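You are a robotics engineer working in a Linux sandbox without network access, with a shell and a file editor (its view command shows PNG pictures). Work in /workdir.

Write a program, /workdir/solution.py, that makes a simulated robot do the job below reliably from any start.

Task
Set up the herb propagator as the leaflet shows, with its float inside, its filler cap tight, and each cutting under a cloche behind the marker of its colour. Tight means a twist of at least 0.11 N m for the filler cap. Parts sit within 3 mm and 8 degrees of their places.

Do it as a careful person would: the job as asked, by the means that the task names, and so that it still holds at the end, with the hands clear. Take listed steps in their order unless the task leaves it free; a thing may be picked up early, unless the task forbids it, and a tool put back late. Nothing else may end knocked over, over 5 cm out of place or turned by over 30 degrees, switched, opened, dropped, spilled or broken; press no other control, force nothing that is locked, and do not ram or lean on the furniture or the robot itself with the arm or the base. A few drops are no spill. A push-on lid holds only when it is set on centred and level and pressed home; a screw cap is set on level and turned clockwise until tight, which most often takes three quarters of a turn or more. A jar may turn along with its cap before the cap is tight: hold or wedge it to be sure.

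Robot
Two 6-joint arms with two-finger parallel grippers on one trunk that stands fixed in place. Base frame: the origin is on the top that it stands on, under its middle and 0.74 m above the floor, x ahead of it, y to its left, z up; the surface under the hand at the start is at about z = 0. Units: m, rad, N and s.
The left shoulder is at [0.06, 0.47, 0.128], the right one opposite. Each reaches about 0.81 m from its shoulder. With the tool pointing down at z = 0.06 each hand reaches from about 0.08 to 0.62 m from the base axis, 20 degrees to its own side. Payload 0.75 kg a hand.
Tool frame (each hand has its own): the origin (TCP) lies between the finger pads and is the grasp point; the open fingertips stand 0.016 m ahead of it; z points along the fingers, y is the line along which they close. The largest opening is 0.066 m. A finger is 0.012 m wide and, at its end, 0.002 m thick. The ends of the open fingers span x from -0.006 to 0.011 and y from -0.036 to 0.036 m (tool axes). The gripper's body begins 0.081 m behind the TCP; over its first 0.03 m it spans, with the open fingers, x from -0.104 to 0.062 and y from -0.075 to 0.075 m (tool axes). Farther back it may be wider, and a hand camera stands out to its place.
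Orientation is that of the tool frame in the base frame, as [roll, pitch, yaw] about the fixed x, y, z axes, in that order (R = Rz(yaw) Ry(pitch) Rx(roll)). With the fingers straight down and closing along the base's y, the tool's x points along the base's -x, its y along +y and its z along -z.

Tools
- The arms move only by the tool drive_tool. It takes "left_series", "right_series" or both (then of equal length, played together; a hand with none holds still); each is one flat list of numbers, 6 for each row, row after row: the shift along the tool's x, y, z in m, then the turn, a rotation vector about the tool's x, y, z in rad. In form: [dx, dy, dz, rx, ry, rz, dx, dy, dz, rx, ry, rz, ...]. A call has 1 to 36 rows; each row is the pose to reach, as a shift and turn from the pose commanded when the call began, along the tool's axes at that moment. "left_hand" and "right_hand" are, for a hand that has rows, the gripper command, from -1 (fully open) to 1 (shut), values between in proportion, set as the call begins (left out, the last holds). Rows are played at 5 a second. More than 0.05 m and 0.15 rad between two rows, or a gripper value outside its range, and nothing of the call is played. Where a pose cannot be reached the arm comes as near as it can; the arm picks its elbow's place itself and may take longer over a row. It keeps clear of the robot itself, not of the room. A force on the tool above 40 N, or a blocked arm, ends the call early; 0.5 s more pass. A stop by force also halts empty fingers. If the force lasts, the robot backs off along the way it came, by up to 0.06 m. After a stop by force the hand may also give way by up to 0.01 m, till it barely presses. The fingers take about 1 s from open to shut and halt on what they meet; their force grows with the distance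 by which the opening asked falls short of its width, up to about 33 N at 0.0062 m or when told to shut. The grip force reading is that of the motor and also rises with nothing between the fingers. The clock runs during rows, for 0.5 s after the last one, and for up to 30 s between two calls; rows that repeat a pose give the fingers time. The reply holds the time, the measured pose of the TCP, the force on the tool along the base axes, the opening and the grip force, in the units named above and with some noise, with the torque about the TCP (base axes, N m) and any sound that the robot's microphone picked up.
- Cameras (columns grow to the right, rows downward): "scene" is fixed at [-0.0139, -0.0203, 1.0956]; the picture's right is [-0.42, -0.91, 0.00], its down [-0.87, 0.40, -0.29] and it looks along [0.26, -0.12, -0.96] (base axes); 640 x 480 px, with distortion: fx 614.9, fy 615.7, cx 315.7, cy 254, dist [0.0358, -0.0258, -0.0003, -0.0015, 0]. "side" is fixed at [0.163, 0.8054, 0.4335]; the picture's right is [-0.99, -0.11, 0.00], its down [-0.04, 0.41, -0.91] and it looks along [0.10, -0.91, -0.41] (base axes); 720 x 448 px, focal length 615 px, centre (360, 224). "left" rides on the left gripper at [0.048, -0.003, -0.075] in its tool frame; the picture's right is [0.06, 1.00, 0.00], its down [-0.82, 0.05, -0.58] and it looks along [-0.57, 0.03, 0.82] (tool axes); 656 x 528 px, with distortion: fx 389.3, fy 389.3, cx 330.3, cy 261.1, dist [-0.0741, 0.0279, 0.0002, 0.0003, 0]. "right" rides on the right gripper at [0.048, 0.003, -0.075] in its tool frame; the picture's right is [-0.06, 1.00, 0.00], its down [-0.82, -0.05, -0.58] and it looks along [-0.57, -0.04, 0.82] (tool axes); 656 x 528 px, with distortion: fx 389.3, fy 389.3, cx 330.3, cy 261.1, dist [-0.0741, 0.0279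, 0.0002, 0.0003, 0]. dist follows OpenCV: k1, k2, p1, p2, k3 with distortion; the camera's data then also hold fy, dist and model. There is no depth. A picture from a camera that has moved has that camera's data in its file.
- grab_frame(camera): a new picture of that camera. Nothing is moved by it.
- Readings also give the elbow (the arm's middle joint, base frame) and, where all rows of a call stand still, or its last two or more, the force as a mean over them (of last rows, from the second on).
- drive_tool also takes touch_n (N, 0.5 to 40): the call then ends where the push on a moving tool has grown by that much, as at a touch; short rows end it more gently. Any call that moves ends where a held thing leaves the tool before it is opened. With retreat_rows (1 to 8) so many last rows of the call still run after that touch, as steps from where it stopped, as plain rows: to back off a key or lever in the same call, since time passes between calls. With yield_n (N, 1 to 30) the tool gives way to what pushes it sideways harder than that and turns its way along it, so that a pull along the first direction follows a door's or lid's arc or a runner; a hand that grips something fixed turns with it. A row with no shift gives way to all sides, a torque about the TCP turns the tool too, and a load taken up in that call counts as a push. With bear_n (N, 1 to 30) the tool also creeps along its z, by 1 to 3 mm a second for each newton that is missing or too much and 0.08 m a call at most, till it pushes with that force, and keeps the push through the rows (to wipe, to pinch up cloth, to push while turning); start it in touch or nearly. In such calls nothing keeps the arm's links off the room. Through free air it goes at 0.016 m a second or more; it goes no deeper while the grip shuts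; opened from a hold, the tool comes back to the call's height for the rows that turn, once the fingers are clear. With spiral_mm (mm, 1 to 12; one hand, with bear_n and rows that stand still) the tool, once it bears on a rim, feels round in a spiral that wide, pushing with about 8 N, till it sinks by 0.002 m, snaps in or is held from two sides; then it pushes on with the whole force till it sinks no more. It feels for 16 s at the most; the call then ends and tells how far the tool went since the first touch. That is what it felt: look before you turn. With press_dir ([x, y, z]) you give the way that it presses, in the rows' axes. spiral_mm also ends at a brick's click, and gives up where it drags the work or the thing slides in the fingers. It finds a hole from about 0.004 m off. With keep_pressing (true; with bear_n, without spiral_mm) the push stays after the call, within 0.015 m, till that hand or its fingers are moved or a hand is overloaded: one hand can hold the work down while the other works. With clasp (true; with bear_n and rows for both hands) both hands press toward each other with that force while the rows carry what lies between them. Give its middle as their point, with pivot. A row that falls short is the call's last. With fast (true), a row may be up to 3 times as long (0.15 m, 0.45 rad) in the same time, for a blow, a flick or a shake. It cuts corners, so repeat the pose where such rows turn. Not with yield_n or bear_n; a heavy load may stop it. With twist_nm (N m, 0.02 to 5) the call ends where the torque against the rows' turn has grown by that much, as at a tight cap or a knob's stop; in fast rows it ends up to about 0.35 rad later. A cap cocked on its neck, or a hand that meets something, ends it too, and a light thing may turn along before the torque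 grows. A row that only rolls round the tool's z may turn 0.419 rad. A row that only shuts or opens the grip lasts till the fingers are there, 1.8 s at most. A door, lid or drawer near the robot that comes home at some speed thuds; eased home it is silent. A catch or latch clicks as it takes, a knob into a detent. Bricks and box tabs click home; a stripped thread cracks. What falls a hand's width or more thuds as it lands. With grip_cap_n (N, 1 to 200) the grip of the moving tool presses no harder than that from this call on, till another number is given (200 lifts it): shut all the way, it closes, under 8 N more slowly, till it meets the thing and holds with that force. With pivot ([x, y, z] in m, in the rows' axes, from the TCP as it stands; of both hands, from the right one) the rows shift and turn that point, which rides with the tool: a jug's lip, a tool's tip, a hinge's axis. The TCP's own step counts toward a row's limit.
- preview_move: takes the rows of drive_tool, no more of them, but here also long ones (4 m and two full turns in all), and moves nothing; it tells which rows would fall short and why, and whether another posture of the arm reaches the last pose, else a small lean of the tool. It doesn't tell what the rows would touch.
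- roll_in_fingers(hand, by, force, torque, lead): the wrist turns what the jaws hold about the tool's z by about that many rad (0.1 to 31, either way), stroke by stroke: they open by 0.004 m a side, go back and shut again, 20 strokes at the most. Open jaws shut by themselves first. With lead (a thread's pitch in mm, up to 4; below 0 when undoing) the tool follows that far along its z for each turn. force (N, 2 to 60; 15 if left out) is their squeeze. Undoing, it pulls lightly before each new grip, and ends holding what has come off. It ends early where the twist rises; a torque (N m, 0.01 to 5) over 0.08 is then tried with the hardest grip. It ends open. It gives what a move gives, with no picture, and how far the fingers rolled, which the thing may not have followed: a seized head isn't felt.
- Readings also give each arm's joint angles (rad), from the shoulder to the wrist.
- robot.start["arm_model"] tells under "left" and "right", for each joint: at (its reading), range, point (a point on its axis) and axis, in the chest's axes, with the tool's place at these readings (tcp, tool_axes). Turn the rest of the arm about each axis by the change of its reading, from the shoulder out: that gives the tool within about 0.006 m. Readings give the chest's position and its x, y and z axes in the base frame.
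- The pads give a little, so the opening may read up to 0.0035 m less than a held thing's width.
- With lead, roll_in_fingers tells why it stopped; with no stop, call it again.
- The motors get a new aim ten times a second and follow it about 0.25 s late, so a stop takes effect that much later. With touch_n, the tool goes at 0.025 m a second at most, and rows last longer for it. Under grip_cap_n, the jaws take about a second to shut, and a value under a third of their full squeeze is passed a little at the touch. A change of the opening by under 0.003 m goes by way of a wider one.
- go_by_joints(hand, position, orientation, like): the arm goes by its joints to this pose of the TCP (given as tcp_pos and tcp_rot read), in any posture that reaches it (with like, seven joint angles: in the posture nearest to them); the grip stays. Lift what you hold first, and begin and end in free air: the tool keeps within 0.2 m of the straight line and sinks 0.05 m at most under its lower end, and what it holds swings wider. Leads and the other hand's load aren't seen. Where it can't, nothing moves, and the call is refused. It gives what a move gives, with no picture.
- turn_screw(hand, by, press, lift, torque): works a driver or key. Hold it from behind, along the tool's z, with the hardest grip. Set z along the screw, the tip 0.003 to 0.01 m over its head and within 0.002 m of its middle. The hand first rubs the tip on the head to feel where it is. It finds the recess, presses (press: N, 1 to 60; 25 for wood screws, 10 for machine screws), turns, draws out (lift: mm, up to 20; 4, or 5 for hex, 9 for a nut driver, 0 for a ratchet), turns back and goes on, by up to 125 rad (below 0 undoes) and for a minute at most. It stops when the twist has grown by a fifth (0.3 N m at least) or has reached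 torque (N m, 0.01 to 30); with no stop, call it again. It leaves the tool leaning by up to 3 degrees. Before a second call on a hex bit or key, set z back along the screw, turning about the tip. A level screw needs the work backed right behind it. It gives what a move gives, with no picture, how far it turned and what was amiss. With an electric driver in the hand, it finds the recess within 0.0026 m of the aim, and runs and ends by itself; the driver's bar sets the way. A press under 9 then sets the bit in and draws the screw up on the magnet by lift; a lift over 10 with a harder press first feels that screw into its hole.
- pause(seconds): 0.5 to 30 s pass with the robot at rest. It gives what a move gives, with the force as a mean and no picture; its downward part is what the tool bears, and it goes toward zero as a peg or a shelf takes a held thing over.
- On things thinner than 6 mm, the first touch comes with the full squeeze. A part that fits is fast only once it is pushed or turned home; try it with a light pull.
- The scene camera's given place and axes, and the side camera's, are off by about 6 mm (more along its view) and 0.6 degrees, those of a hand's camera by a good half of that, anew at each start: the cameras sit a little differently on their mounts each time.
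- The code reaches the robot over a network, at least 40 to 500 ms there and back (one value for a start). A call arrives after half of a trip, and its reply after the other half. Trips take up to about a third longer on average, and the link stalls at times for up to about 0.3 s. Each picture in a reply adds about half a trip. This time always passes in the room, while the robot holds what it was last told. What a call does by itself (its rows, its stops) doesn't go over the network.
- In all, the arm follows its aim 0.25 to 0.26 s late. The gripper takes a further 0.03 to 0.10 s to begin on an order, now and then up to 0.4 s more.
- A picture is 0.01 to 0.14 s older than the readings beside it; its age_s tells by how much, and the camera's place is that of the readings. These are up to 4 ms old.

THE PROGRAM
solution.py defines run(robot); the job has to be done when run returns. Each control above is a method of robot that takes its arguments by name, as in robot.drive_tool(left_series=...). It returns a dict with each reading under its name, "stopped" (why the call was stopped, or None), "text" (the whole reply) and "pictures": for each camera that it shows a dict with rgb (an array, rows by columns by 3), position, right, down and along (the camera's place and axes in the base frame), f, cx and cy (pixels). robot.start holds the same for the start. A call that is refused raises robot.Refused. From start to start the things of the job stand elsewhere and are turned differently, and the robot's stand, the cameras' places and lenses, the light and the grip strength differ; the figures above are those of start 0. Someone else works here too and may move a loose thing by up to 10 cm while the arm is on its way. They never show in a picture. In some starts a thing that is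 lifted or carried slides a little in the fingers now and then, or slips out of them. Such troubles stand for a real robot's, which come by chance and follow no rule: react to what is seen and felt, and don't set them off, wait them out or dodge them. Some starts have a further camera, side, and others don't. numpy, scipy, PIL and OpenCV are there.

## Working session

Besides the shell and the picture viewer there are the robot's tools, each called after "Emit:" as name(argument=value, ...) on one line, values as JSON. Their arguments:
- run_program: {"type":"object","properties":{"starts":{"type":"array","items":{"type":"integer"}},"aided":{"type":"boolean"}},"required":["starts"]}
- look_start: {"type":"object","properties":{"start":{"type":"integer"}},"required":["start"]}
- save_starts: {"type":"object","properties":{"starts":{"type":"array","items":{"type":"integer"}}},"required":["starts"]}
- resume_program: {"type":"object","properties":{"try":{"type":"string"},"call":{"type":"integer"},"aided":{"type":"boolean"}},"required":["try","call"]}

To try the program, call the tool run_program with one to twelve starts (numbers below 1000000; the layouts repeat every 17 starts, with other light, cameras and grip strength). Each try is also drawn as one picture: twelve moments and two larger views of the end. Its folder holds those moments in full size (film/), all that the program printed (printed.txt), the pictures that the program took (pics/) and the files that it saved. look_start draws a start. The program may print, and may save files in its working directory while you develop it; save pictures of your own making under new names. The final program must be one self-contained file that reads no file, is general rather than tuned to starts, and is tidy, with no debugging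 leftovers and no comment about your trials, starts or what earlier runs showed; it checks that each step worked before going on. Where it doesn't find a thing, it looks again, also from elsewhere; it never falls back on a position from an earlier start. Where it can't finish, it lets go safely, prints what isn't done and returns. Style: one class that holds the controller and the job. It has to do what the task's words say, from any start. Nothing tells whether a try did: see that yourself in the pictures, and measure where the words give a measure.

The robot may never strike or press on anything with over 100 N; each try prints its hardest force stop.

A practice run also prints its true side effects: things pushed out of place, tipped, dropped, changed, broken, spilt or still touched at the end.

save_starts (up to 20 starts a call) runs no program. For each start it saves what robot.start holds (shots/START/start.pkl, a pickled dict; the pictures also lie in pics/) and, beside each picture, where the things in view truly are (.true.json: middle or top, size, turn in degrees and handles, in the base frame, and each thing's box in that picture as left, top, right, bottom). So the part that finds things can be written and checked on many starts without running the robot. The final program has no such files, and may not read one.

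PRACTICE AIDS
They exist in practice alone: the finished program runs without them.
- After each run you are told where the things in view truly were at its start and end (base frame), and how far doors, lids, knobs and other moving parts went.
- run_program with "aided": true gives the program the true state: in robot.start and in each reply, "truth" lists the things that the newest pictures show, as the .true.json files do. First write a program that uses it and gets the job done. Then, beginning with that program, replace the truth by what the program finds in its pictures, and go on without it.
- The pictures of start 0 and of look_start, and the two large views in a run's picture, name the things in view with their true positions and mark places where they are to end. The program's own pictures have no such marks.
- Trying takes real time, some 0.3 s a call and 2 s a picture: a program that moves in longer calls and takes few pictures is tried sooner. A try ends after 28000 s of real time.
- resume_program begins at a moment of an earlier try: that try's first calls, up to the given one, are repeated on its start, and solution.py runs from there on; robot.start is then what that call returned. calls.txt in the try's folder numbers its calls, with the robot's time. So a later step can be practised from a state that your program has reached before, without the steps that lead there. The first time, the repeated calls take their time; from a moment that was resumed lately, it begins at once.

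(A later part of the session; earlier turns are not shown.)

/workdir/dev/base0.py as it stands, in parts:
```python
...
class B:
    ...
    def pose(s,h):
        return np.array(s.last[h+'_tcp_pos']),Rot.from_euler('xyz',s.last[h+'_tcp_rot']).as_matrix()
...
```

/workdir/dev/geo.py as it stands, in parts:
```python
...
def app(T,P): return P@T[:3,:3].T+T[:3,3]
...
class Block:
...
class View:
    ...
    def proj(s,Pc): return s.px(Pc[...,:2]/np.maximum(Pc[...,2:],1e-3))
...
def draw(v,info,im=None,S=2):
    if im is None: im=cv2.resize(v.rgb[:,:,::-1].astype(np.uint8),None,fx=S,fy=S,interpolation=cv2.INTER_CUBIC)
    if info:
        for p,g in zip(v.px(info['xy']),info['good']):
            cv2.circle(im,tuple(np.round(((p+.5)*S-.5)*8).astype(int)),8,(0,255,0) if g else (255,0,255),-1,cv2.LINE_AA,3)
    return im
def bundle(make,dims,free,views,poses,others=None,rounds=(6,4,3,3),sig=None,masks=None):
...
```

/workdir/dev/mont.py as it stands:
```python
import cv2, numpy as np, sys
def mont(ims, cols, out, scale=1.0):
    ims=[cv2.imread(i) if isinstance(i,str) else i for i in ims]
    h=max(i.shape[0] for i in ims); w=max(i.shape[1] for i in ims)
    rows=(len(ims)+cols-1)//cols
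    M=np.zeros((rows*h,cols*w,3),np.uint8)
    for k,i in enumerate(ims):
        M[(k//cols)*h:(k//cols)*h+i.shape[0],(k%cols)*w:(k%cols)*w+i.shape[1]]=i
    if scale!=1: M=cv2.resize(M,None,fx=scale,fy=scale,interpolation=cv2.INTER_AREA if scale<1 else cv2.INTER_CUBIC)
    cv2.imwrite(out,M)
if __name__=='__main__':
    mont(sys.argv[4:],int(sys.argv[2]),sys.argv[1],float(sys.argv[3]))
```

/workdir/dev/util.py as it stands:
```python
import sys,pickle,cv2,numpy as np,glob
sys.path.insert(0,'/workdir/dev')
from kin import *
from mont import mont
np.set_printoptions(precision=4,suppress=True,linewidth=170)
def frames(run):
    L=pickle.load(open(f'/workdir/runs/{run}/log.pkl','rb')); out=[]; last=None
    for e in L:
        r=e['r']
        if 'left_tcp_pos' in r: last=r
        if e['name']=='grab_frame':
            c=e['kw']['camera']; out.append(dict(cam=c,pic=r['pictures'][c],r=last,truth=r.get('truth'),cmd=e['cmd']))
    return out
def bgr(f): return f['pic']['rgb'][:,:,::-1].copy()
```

View /workdir/tmp/m1.jpg

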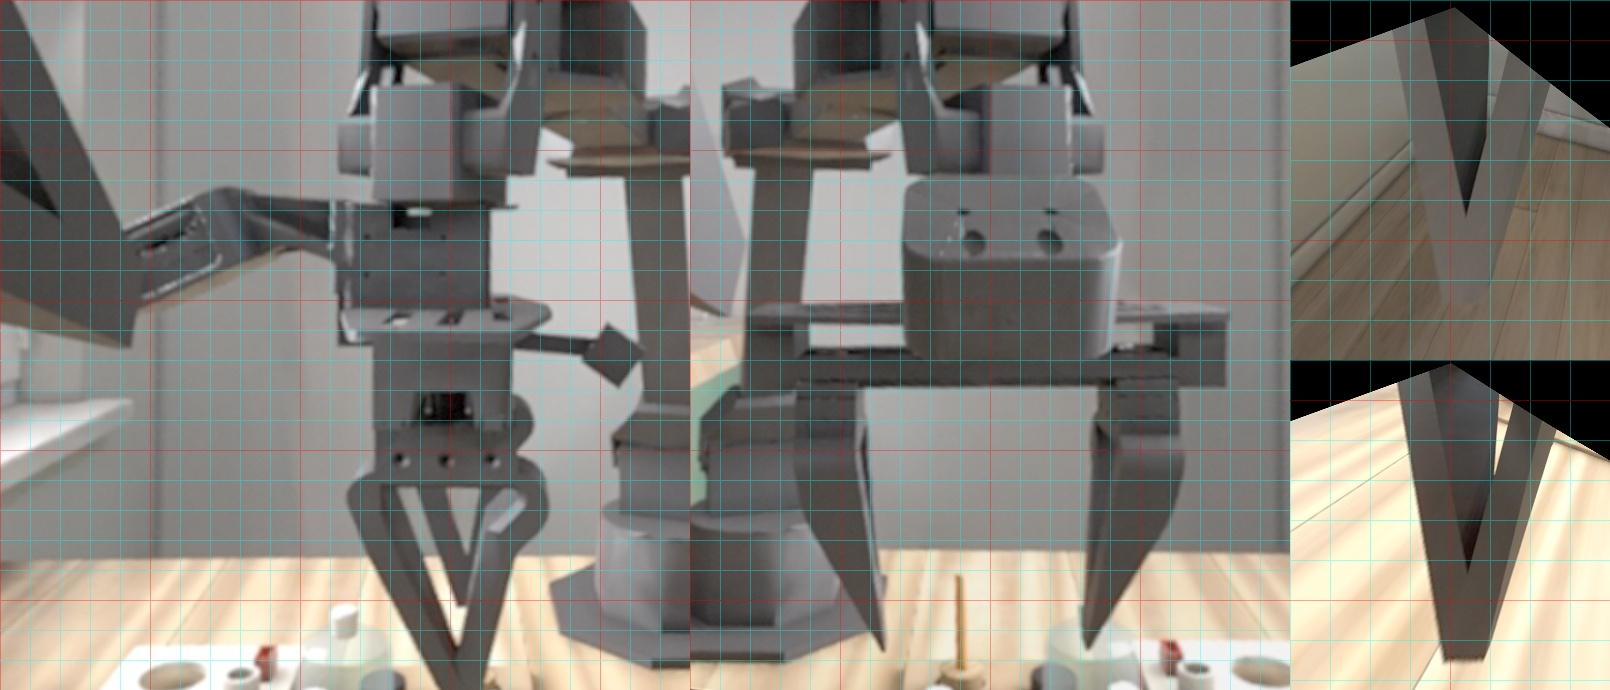

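```bash
cd /workdir && cat > dev/m9.py <<'E'
from geo import *
import geo
from scipy.optimize import least_squares
cal=pickle.load(open('/workdir/tmp/cal.pkl','rb'))
def finger(d):
    return [Block(None,None,'black',n=2.1,corners=[(d['a0'],d['iy'],-25),(d['t0'],d['ty'],d['tz']),(d['b0'],d['oy'],-25),(d['t0'],d['tt'],d['tz']),(d['a1'],d['iy'],-25),(d['t1'],d['ty'],d['tz']),(d['b1'],d['oy'],-25),(d['t1'],d['tt'],d['tz'])])]
import geo
_line=geo.line
geo.line=lambda a,b,n:_line(a,b,0 if a[2]<-.02 and b[2]<-.02 else 16 if n>10 else 5 if n>2 else 0)
V=[];P=[]
for run in cal:
    X,M=cal[run]; G=frames(run)
    for f in G[55:59]+G[1:25:6]:
      for s in(1,-1):
        V.append(View(f['pic'])); P.append(inv(M['left']@ex(X[1]))@TT(np.diag([1,s,1.]),(0,s*f['r']['left_width']/2,0)))
d=dict(a0=-9,a1=19,iy=0,t0=-2,t1=8,tz=15.5,ty=0,tt=1.5,b0=-20,b1=24,oy=20)
d,P,I=bundle(finger,d,[k for k in d if k!='b0'],V,P,rounds=(25,20,15,10,8,6,4,3,3,3),sig=[1e-5]*6)
mont([draw(V[k+1],I[k+1],draw(V[k],I[k])) for k in(0,4,18)],3,'/workdir/tmp/m1.jpg',.45)
E
python3 dev/m9.py
```

```text
med res 0.47 n 1101 {'a0': -15.75, 'a1': 19.0, 'iy': 3.88, 't0': -1.67, 't1': 8.01, 'tz': 15.24, 'ty': -0.02, 'tt': 2.73, 'b1': 16.24, 'oy': 20.14}
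```

View /workdir/tmp/m1.jpg

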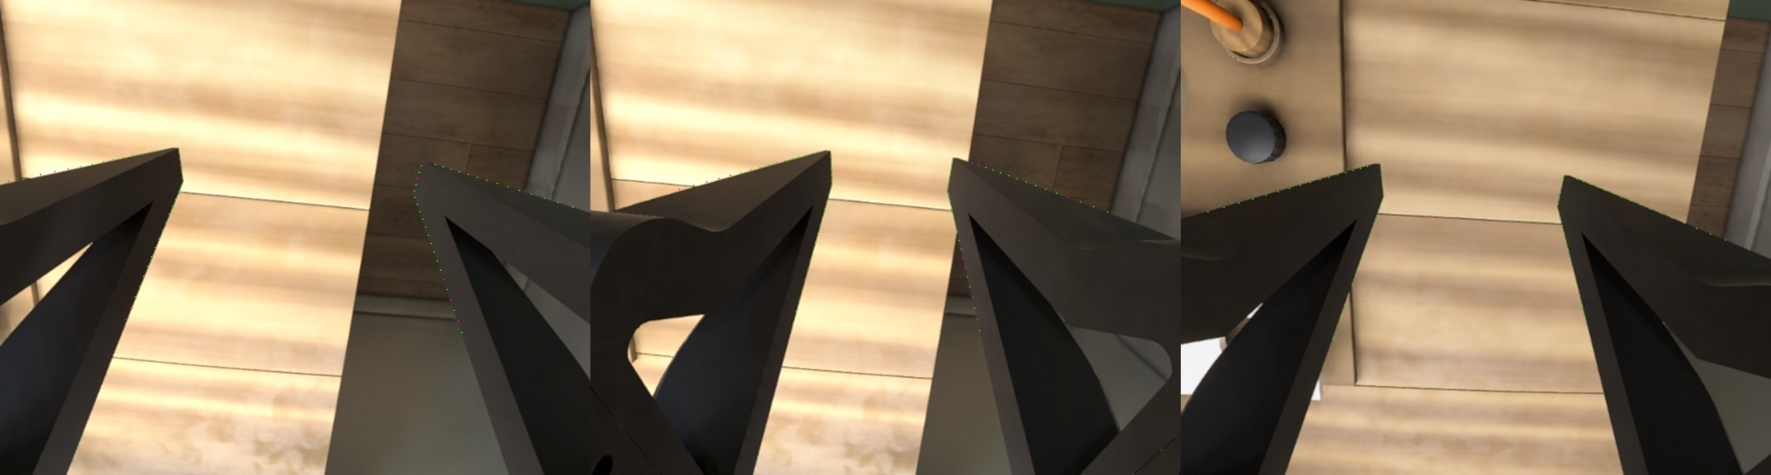

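Emit:
save_starts(starts=[17,18,19,20,21,22,23,24,25,26,27,28,29,30,31,32,33])

```text
shots/17: start.pkl, pics/000_scene.true.json, pics/000_right.true.json, pics/000_left.true.json, pics/000_side.true.json
shots/18: start.pkl, pics/000_scene.true.json, pics/000_right.true.json, pics/000_left.true.json, pics/000_side.true.json
shots/19: start.pkl, pics/000_scene.true.json, pics/000_right.true.json, pics/000_left.true.json, pics/000_side.true.json
shots/20: start.pkl, pics/000_scene.true.json, pics/000_right.true.json, pics/000_left.true.json, pics/000_side.true.json
shots/21: start.pkl, pics/000_scene.true.json, pics/000_right.true.json, pics/000_left.true.json, pics/000_side.true.json
shots/22: start.pkl, pics/000_scene.true.json, pics/000_right.true.json, pics/000_left.true.json, pics/000_side.true.json
shots/23: start.pkl, pics/000_scene.true.json, pics/000_right.true.json, pics/000_left.true.json, pics/000_side.true.json
shots/24: start.pkl, pics/000_scene.true.json, pics/000_right.true.json, pics/000_left.true.json, pics/000_side.true.json
shots/25: start.pkl, pics/000_scene.true.json, pics/000_right.true.json, pics/000_left.true.json, pics/000_side.true.json
shots/26: start.pkl, pics/000_scene.true.json, pics/000_right.true.json, pics/000_left.true.json, pics/000_side.true.json
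shots/27: start.pkl, pics/000_scene.true.json, pics/000_right.true.json, pics/000_left.true.json, pics/000_side.true.json
shots/28: start.pkl, pics/000_scene.true.json, pics/000_right.true.json, pics/000_left.true.json, pics/000_side.true.json
shots/29: start.pkl, pics/000_scene.true.json, pics/000_right.true.json, pics/000_left.true.json, pics/000_side.true.json
shots/30: start.pkl, pics/000_scene.true.json, pics/000_right.true.json, pics/000_left.true.json, pics/000_side.true.json
shots/31: start.pkl, pics/000_scene.true.json, pics/000_right.true.json, pics/000_left.true.json, pics/000_side.true.json
shots/32: start.pkl, pics/000_scene.true.json, pics/000_right.true.json, pics/000_left.true.json, pics/000_side.true.json
shots/33: start.pkl, pics/000_scene.true.json, pics/000_right.true.json, pics/000_left.true.json, pics/000_side.true.json
```

```bash
cd /workdir && python3 -c "
import sys,json; sys.path.insert(0,'dev')
from util import *
mont([cv2.imread(f'shots/{k}/pics/000_{c}.png')[:260] for k in range(34) for c in (('left','right')[k%2],)],5,'tmp/m1.jpg',.55)
for k in range(34):
    T={}
    for f in glob.glob(f'shots/{k}/pics/*.true.json'):
        for t in json.load(open(f))['things']: T[t['name']]=t
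    for n in T:
        if 'board' in n or 'leaf' in n: print(k,T[n],T['basil marker']['centre'],T['basil marker']['yaw'])
    if k in(17,19,20): print(k,T['stoneware trough'],T['pot deck'])
"
```

```text
Traceback (most recent call last):
  File "<string>", line 10, in <module>
    if 'board' in n or 'leaf' in n: print(k,T[n],T['basil marker']['centre'],T['basil marker']['yaw'])
                                                 ~^^^^^^^^^^^^^^^^
KeyError: 'basil marker'
```

View /workdir/tmp/m1.jpg

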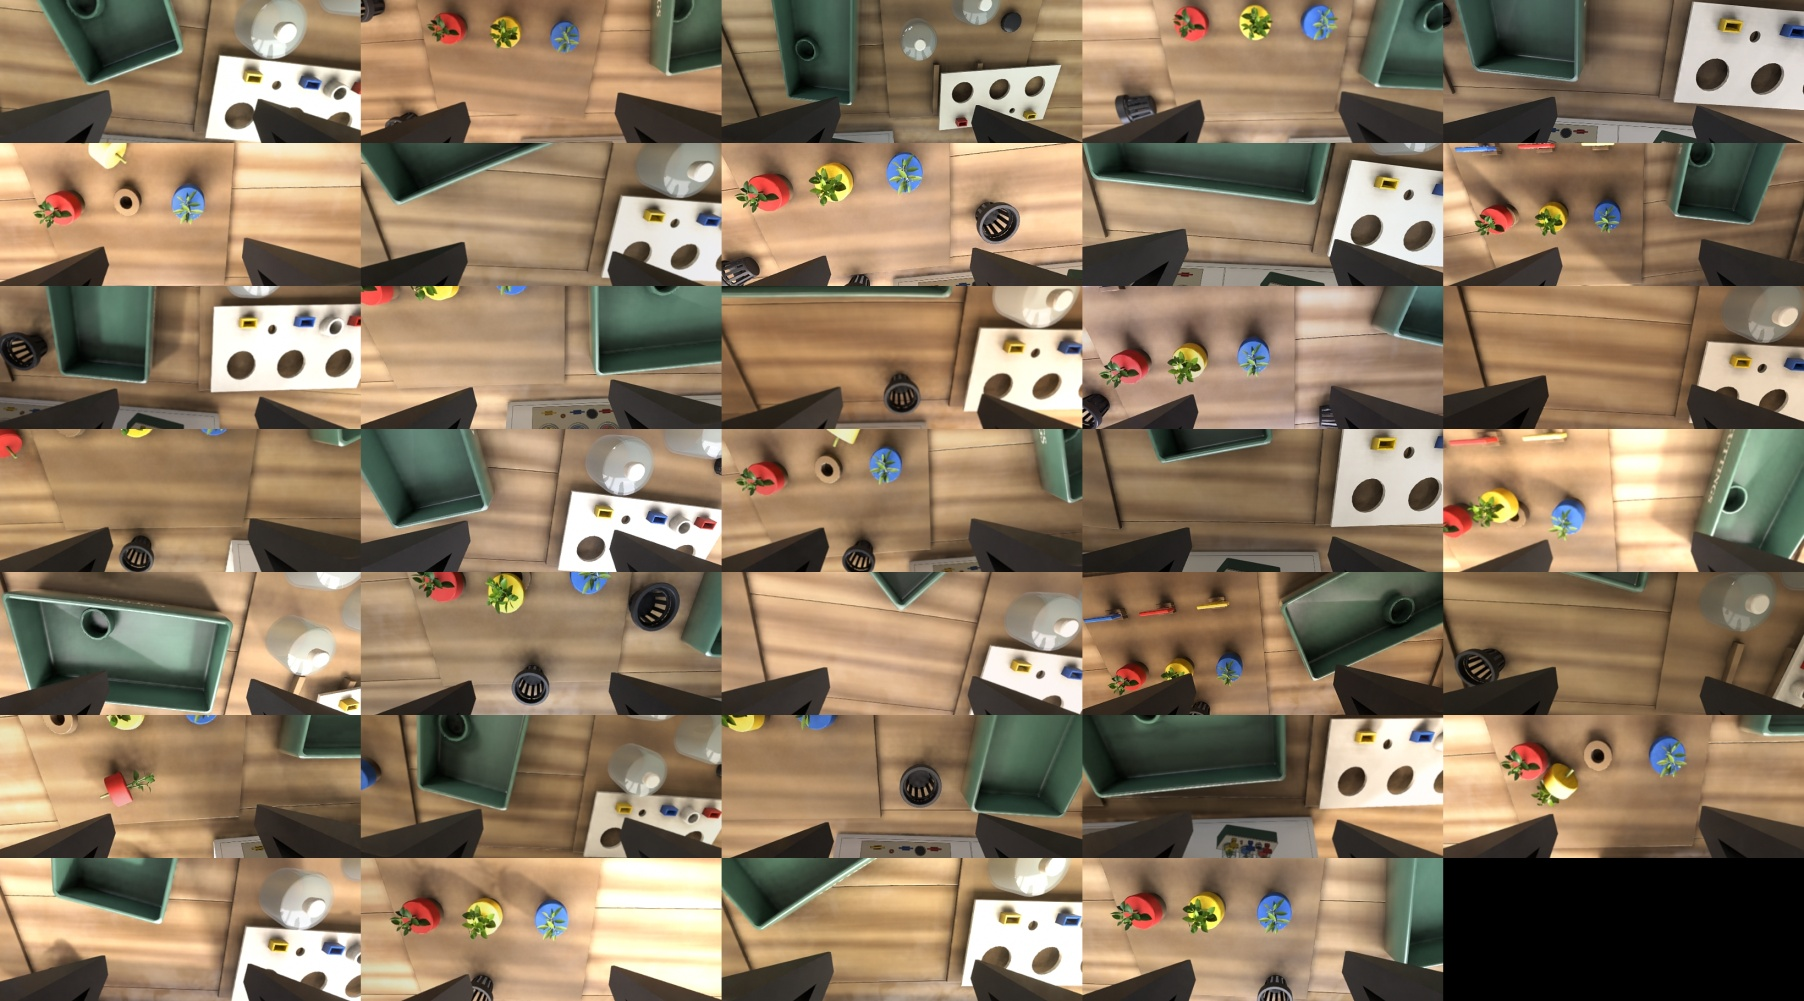

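```bash
cd /workdir && cat > dev/m10.py <<'E'
from geo import *
import json
def ray(v,u): 
    x=cv2.undistortPoints(np.array([[u]],float),v.K,v.D)[0,0]; return v.pose[:3,3],v.pose[:3,:3]@np.r_[x,1]
def on(v,u,ax,val): o,d=ray(v,u); return o+d*(val-o[ax])/d[ax]
for k,TL,TR,BR,BL in((1,(162,62),(405,27),(400,166),None),(5,(217,30),(411,63),(384,182),(215,157)),(6,(64,26),(298,4),(308,137),(116,157)),(14,(163,5),(390,9),(382,139),(186,137))):
    s=pickle.load(open(f'/workdir/shots/{k}/start.pkl','rb')); v=View(s['pictures']['scene'])
    br=on(v,BR,2,0.002); print(k,'BR',br,'TR',on(v,TR,1,br[1]))
    if BL: bl=on(v,BL,2,0.002); print('  BL',bl,'TL',on(v,TL,1,bl[1]))
for f in glob.glob('/workdir/shots/*/pics/*.true.json'):
    for t in json.load(open(f))['things']:
        if 'board' in t['name'] or 'leaf' in t['name']: print(f[15:17],t)
ims=[]
for run in('004_start0','004_start6'):
    v=View(frames(run)[0]['pic']); A,B=np.meshgrid(np.arange(800,-800,-1.),np.arange(850,-150,-1.))
    im=cv2.remap(v.rgb,v.proj(app(inv(v.pose),np.stack([B,A,A*0+4],-1)/1000)).astype(np.float32),None,cv2.INTER_CUBIC).clip(0,255).astype(np.uint8)[:,:,::-1].copy()
    for a in range(0,1600,100):
        for b in range(50,1000,100): cv2.drawMarker(im,(a,b),(255,0,0),0,9)
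    ims.append(im)
mont(ims[1:],1,'/workdir/tmp/m1.jpg',.8)
E
python3 dev/m10.py
```

```text
1 BR [ 0.4552 -0.2728  0.002 ] TR [ 0.6176 -0.2728  0.2536]
5 BR [ 0.5293 -0.1417  0.002 ] TR [ 0.464  -0.1417  0.5428]
  BL [0.5296 0.274  0.002 ] TL [0.711 0.274 0.244]
6 BR [ 0.5382 -0.0727  0.002 ] TR [ 1.0303 -0.0727 -0.2194]
  BL [0.5173 0.3488 0.002 ] TL [0.6565 0.3488 0.2657]
14 BR [ 0.5337 -0.1988  0.002 ] TR [ 0.8235 -0.1988  0.0567]
  BL [0.5108 0.2514 0.002 ] TL [0.6734 0.2514 0.2438]
12 {'name': 'parts board', 'centre': [0.335, -0.29, 0.012], 'size': [0.27, 0.28, 0.024], 'yaw': -90.0, 'tilt': 0, 'foot_top_z': [0.0, 0.024], 'box': [356, 253, 469, 307]}
12 {'name': 'parts board', 'centre': [0.335, -0.29, 0.012], 'size': [0.27, 0.28, 0.024], 'yaw': -90.0, 'tilt': 0, 'foot_top_z': [0.0, 0.024], 'box': [129, 253, 258, 390]}
12 {'name': 'parts board', 'centre': [0.335, -0.29, 0.012], 'size': [0.27, 0.28, 0.024], 'yaw': -90.0, 'tilt': 0, 'foot_top_z': [0.0, 0.024], 'box': [-7, -13, 346, 265]}
12 {'name': 'parts board', 'centre': [0.335, -0.29, 0.012], 'size': [0.27, 0.28, 0.024], 'yaw': -90.0, 'tilt': 0, 'foot_top_z': [0.0, 0.024], 'box': [-7, 64, 73, 232]}
```

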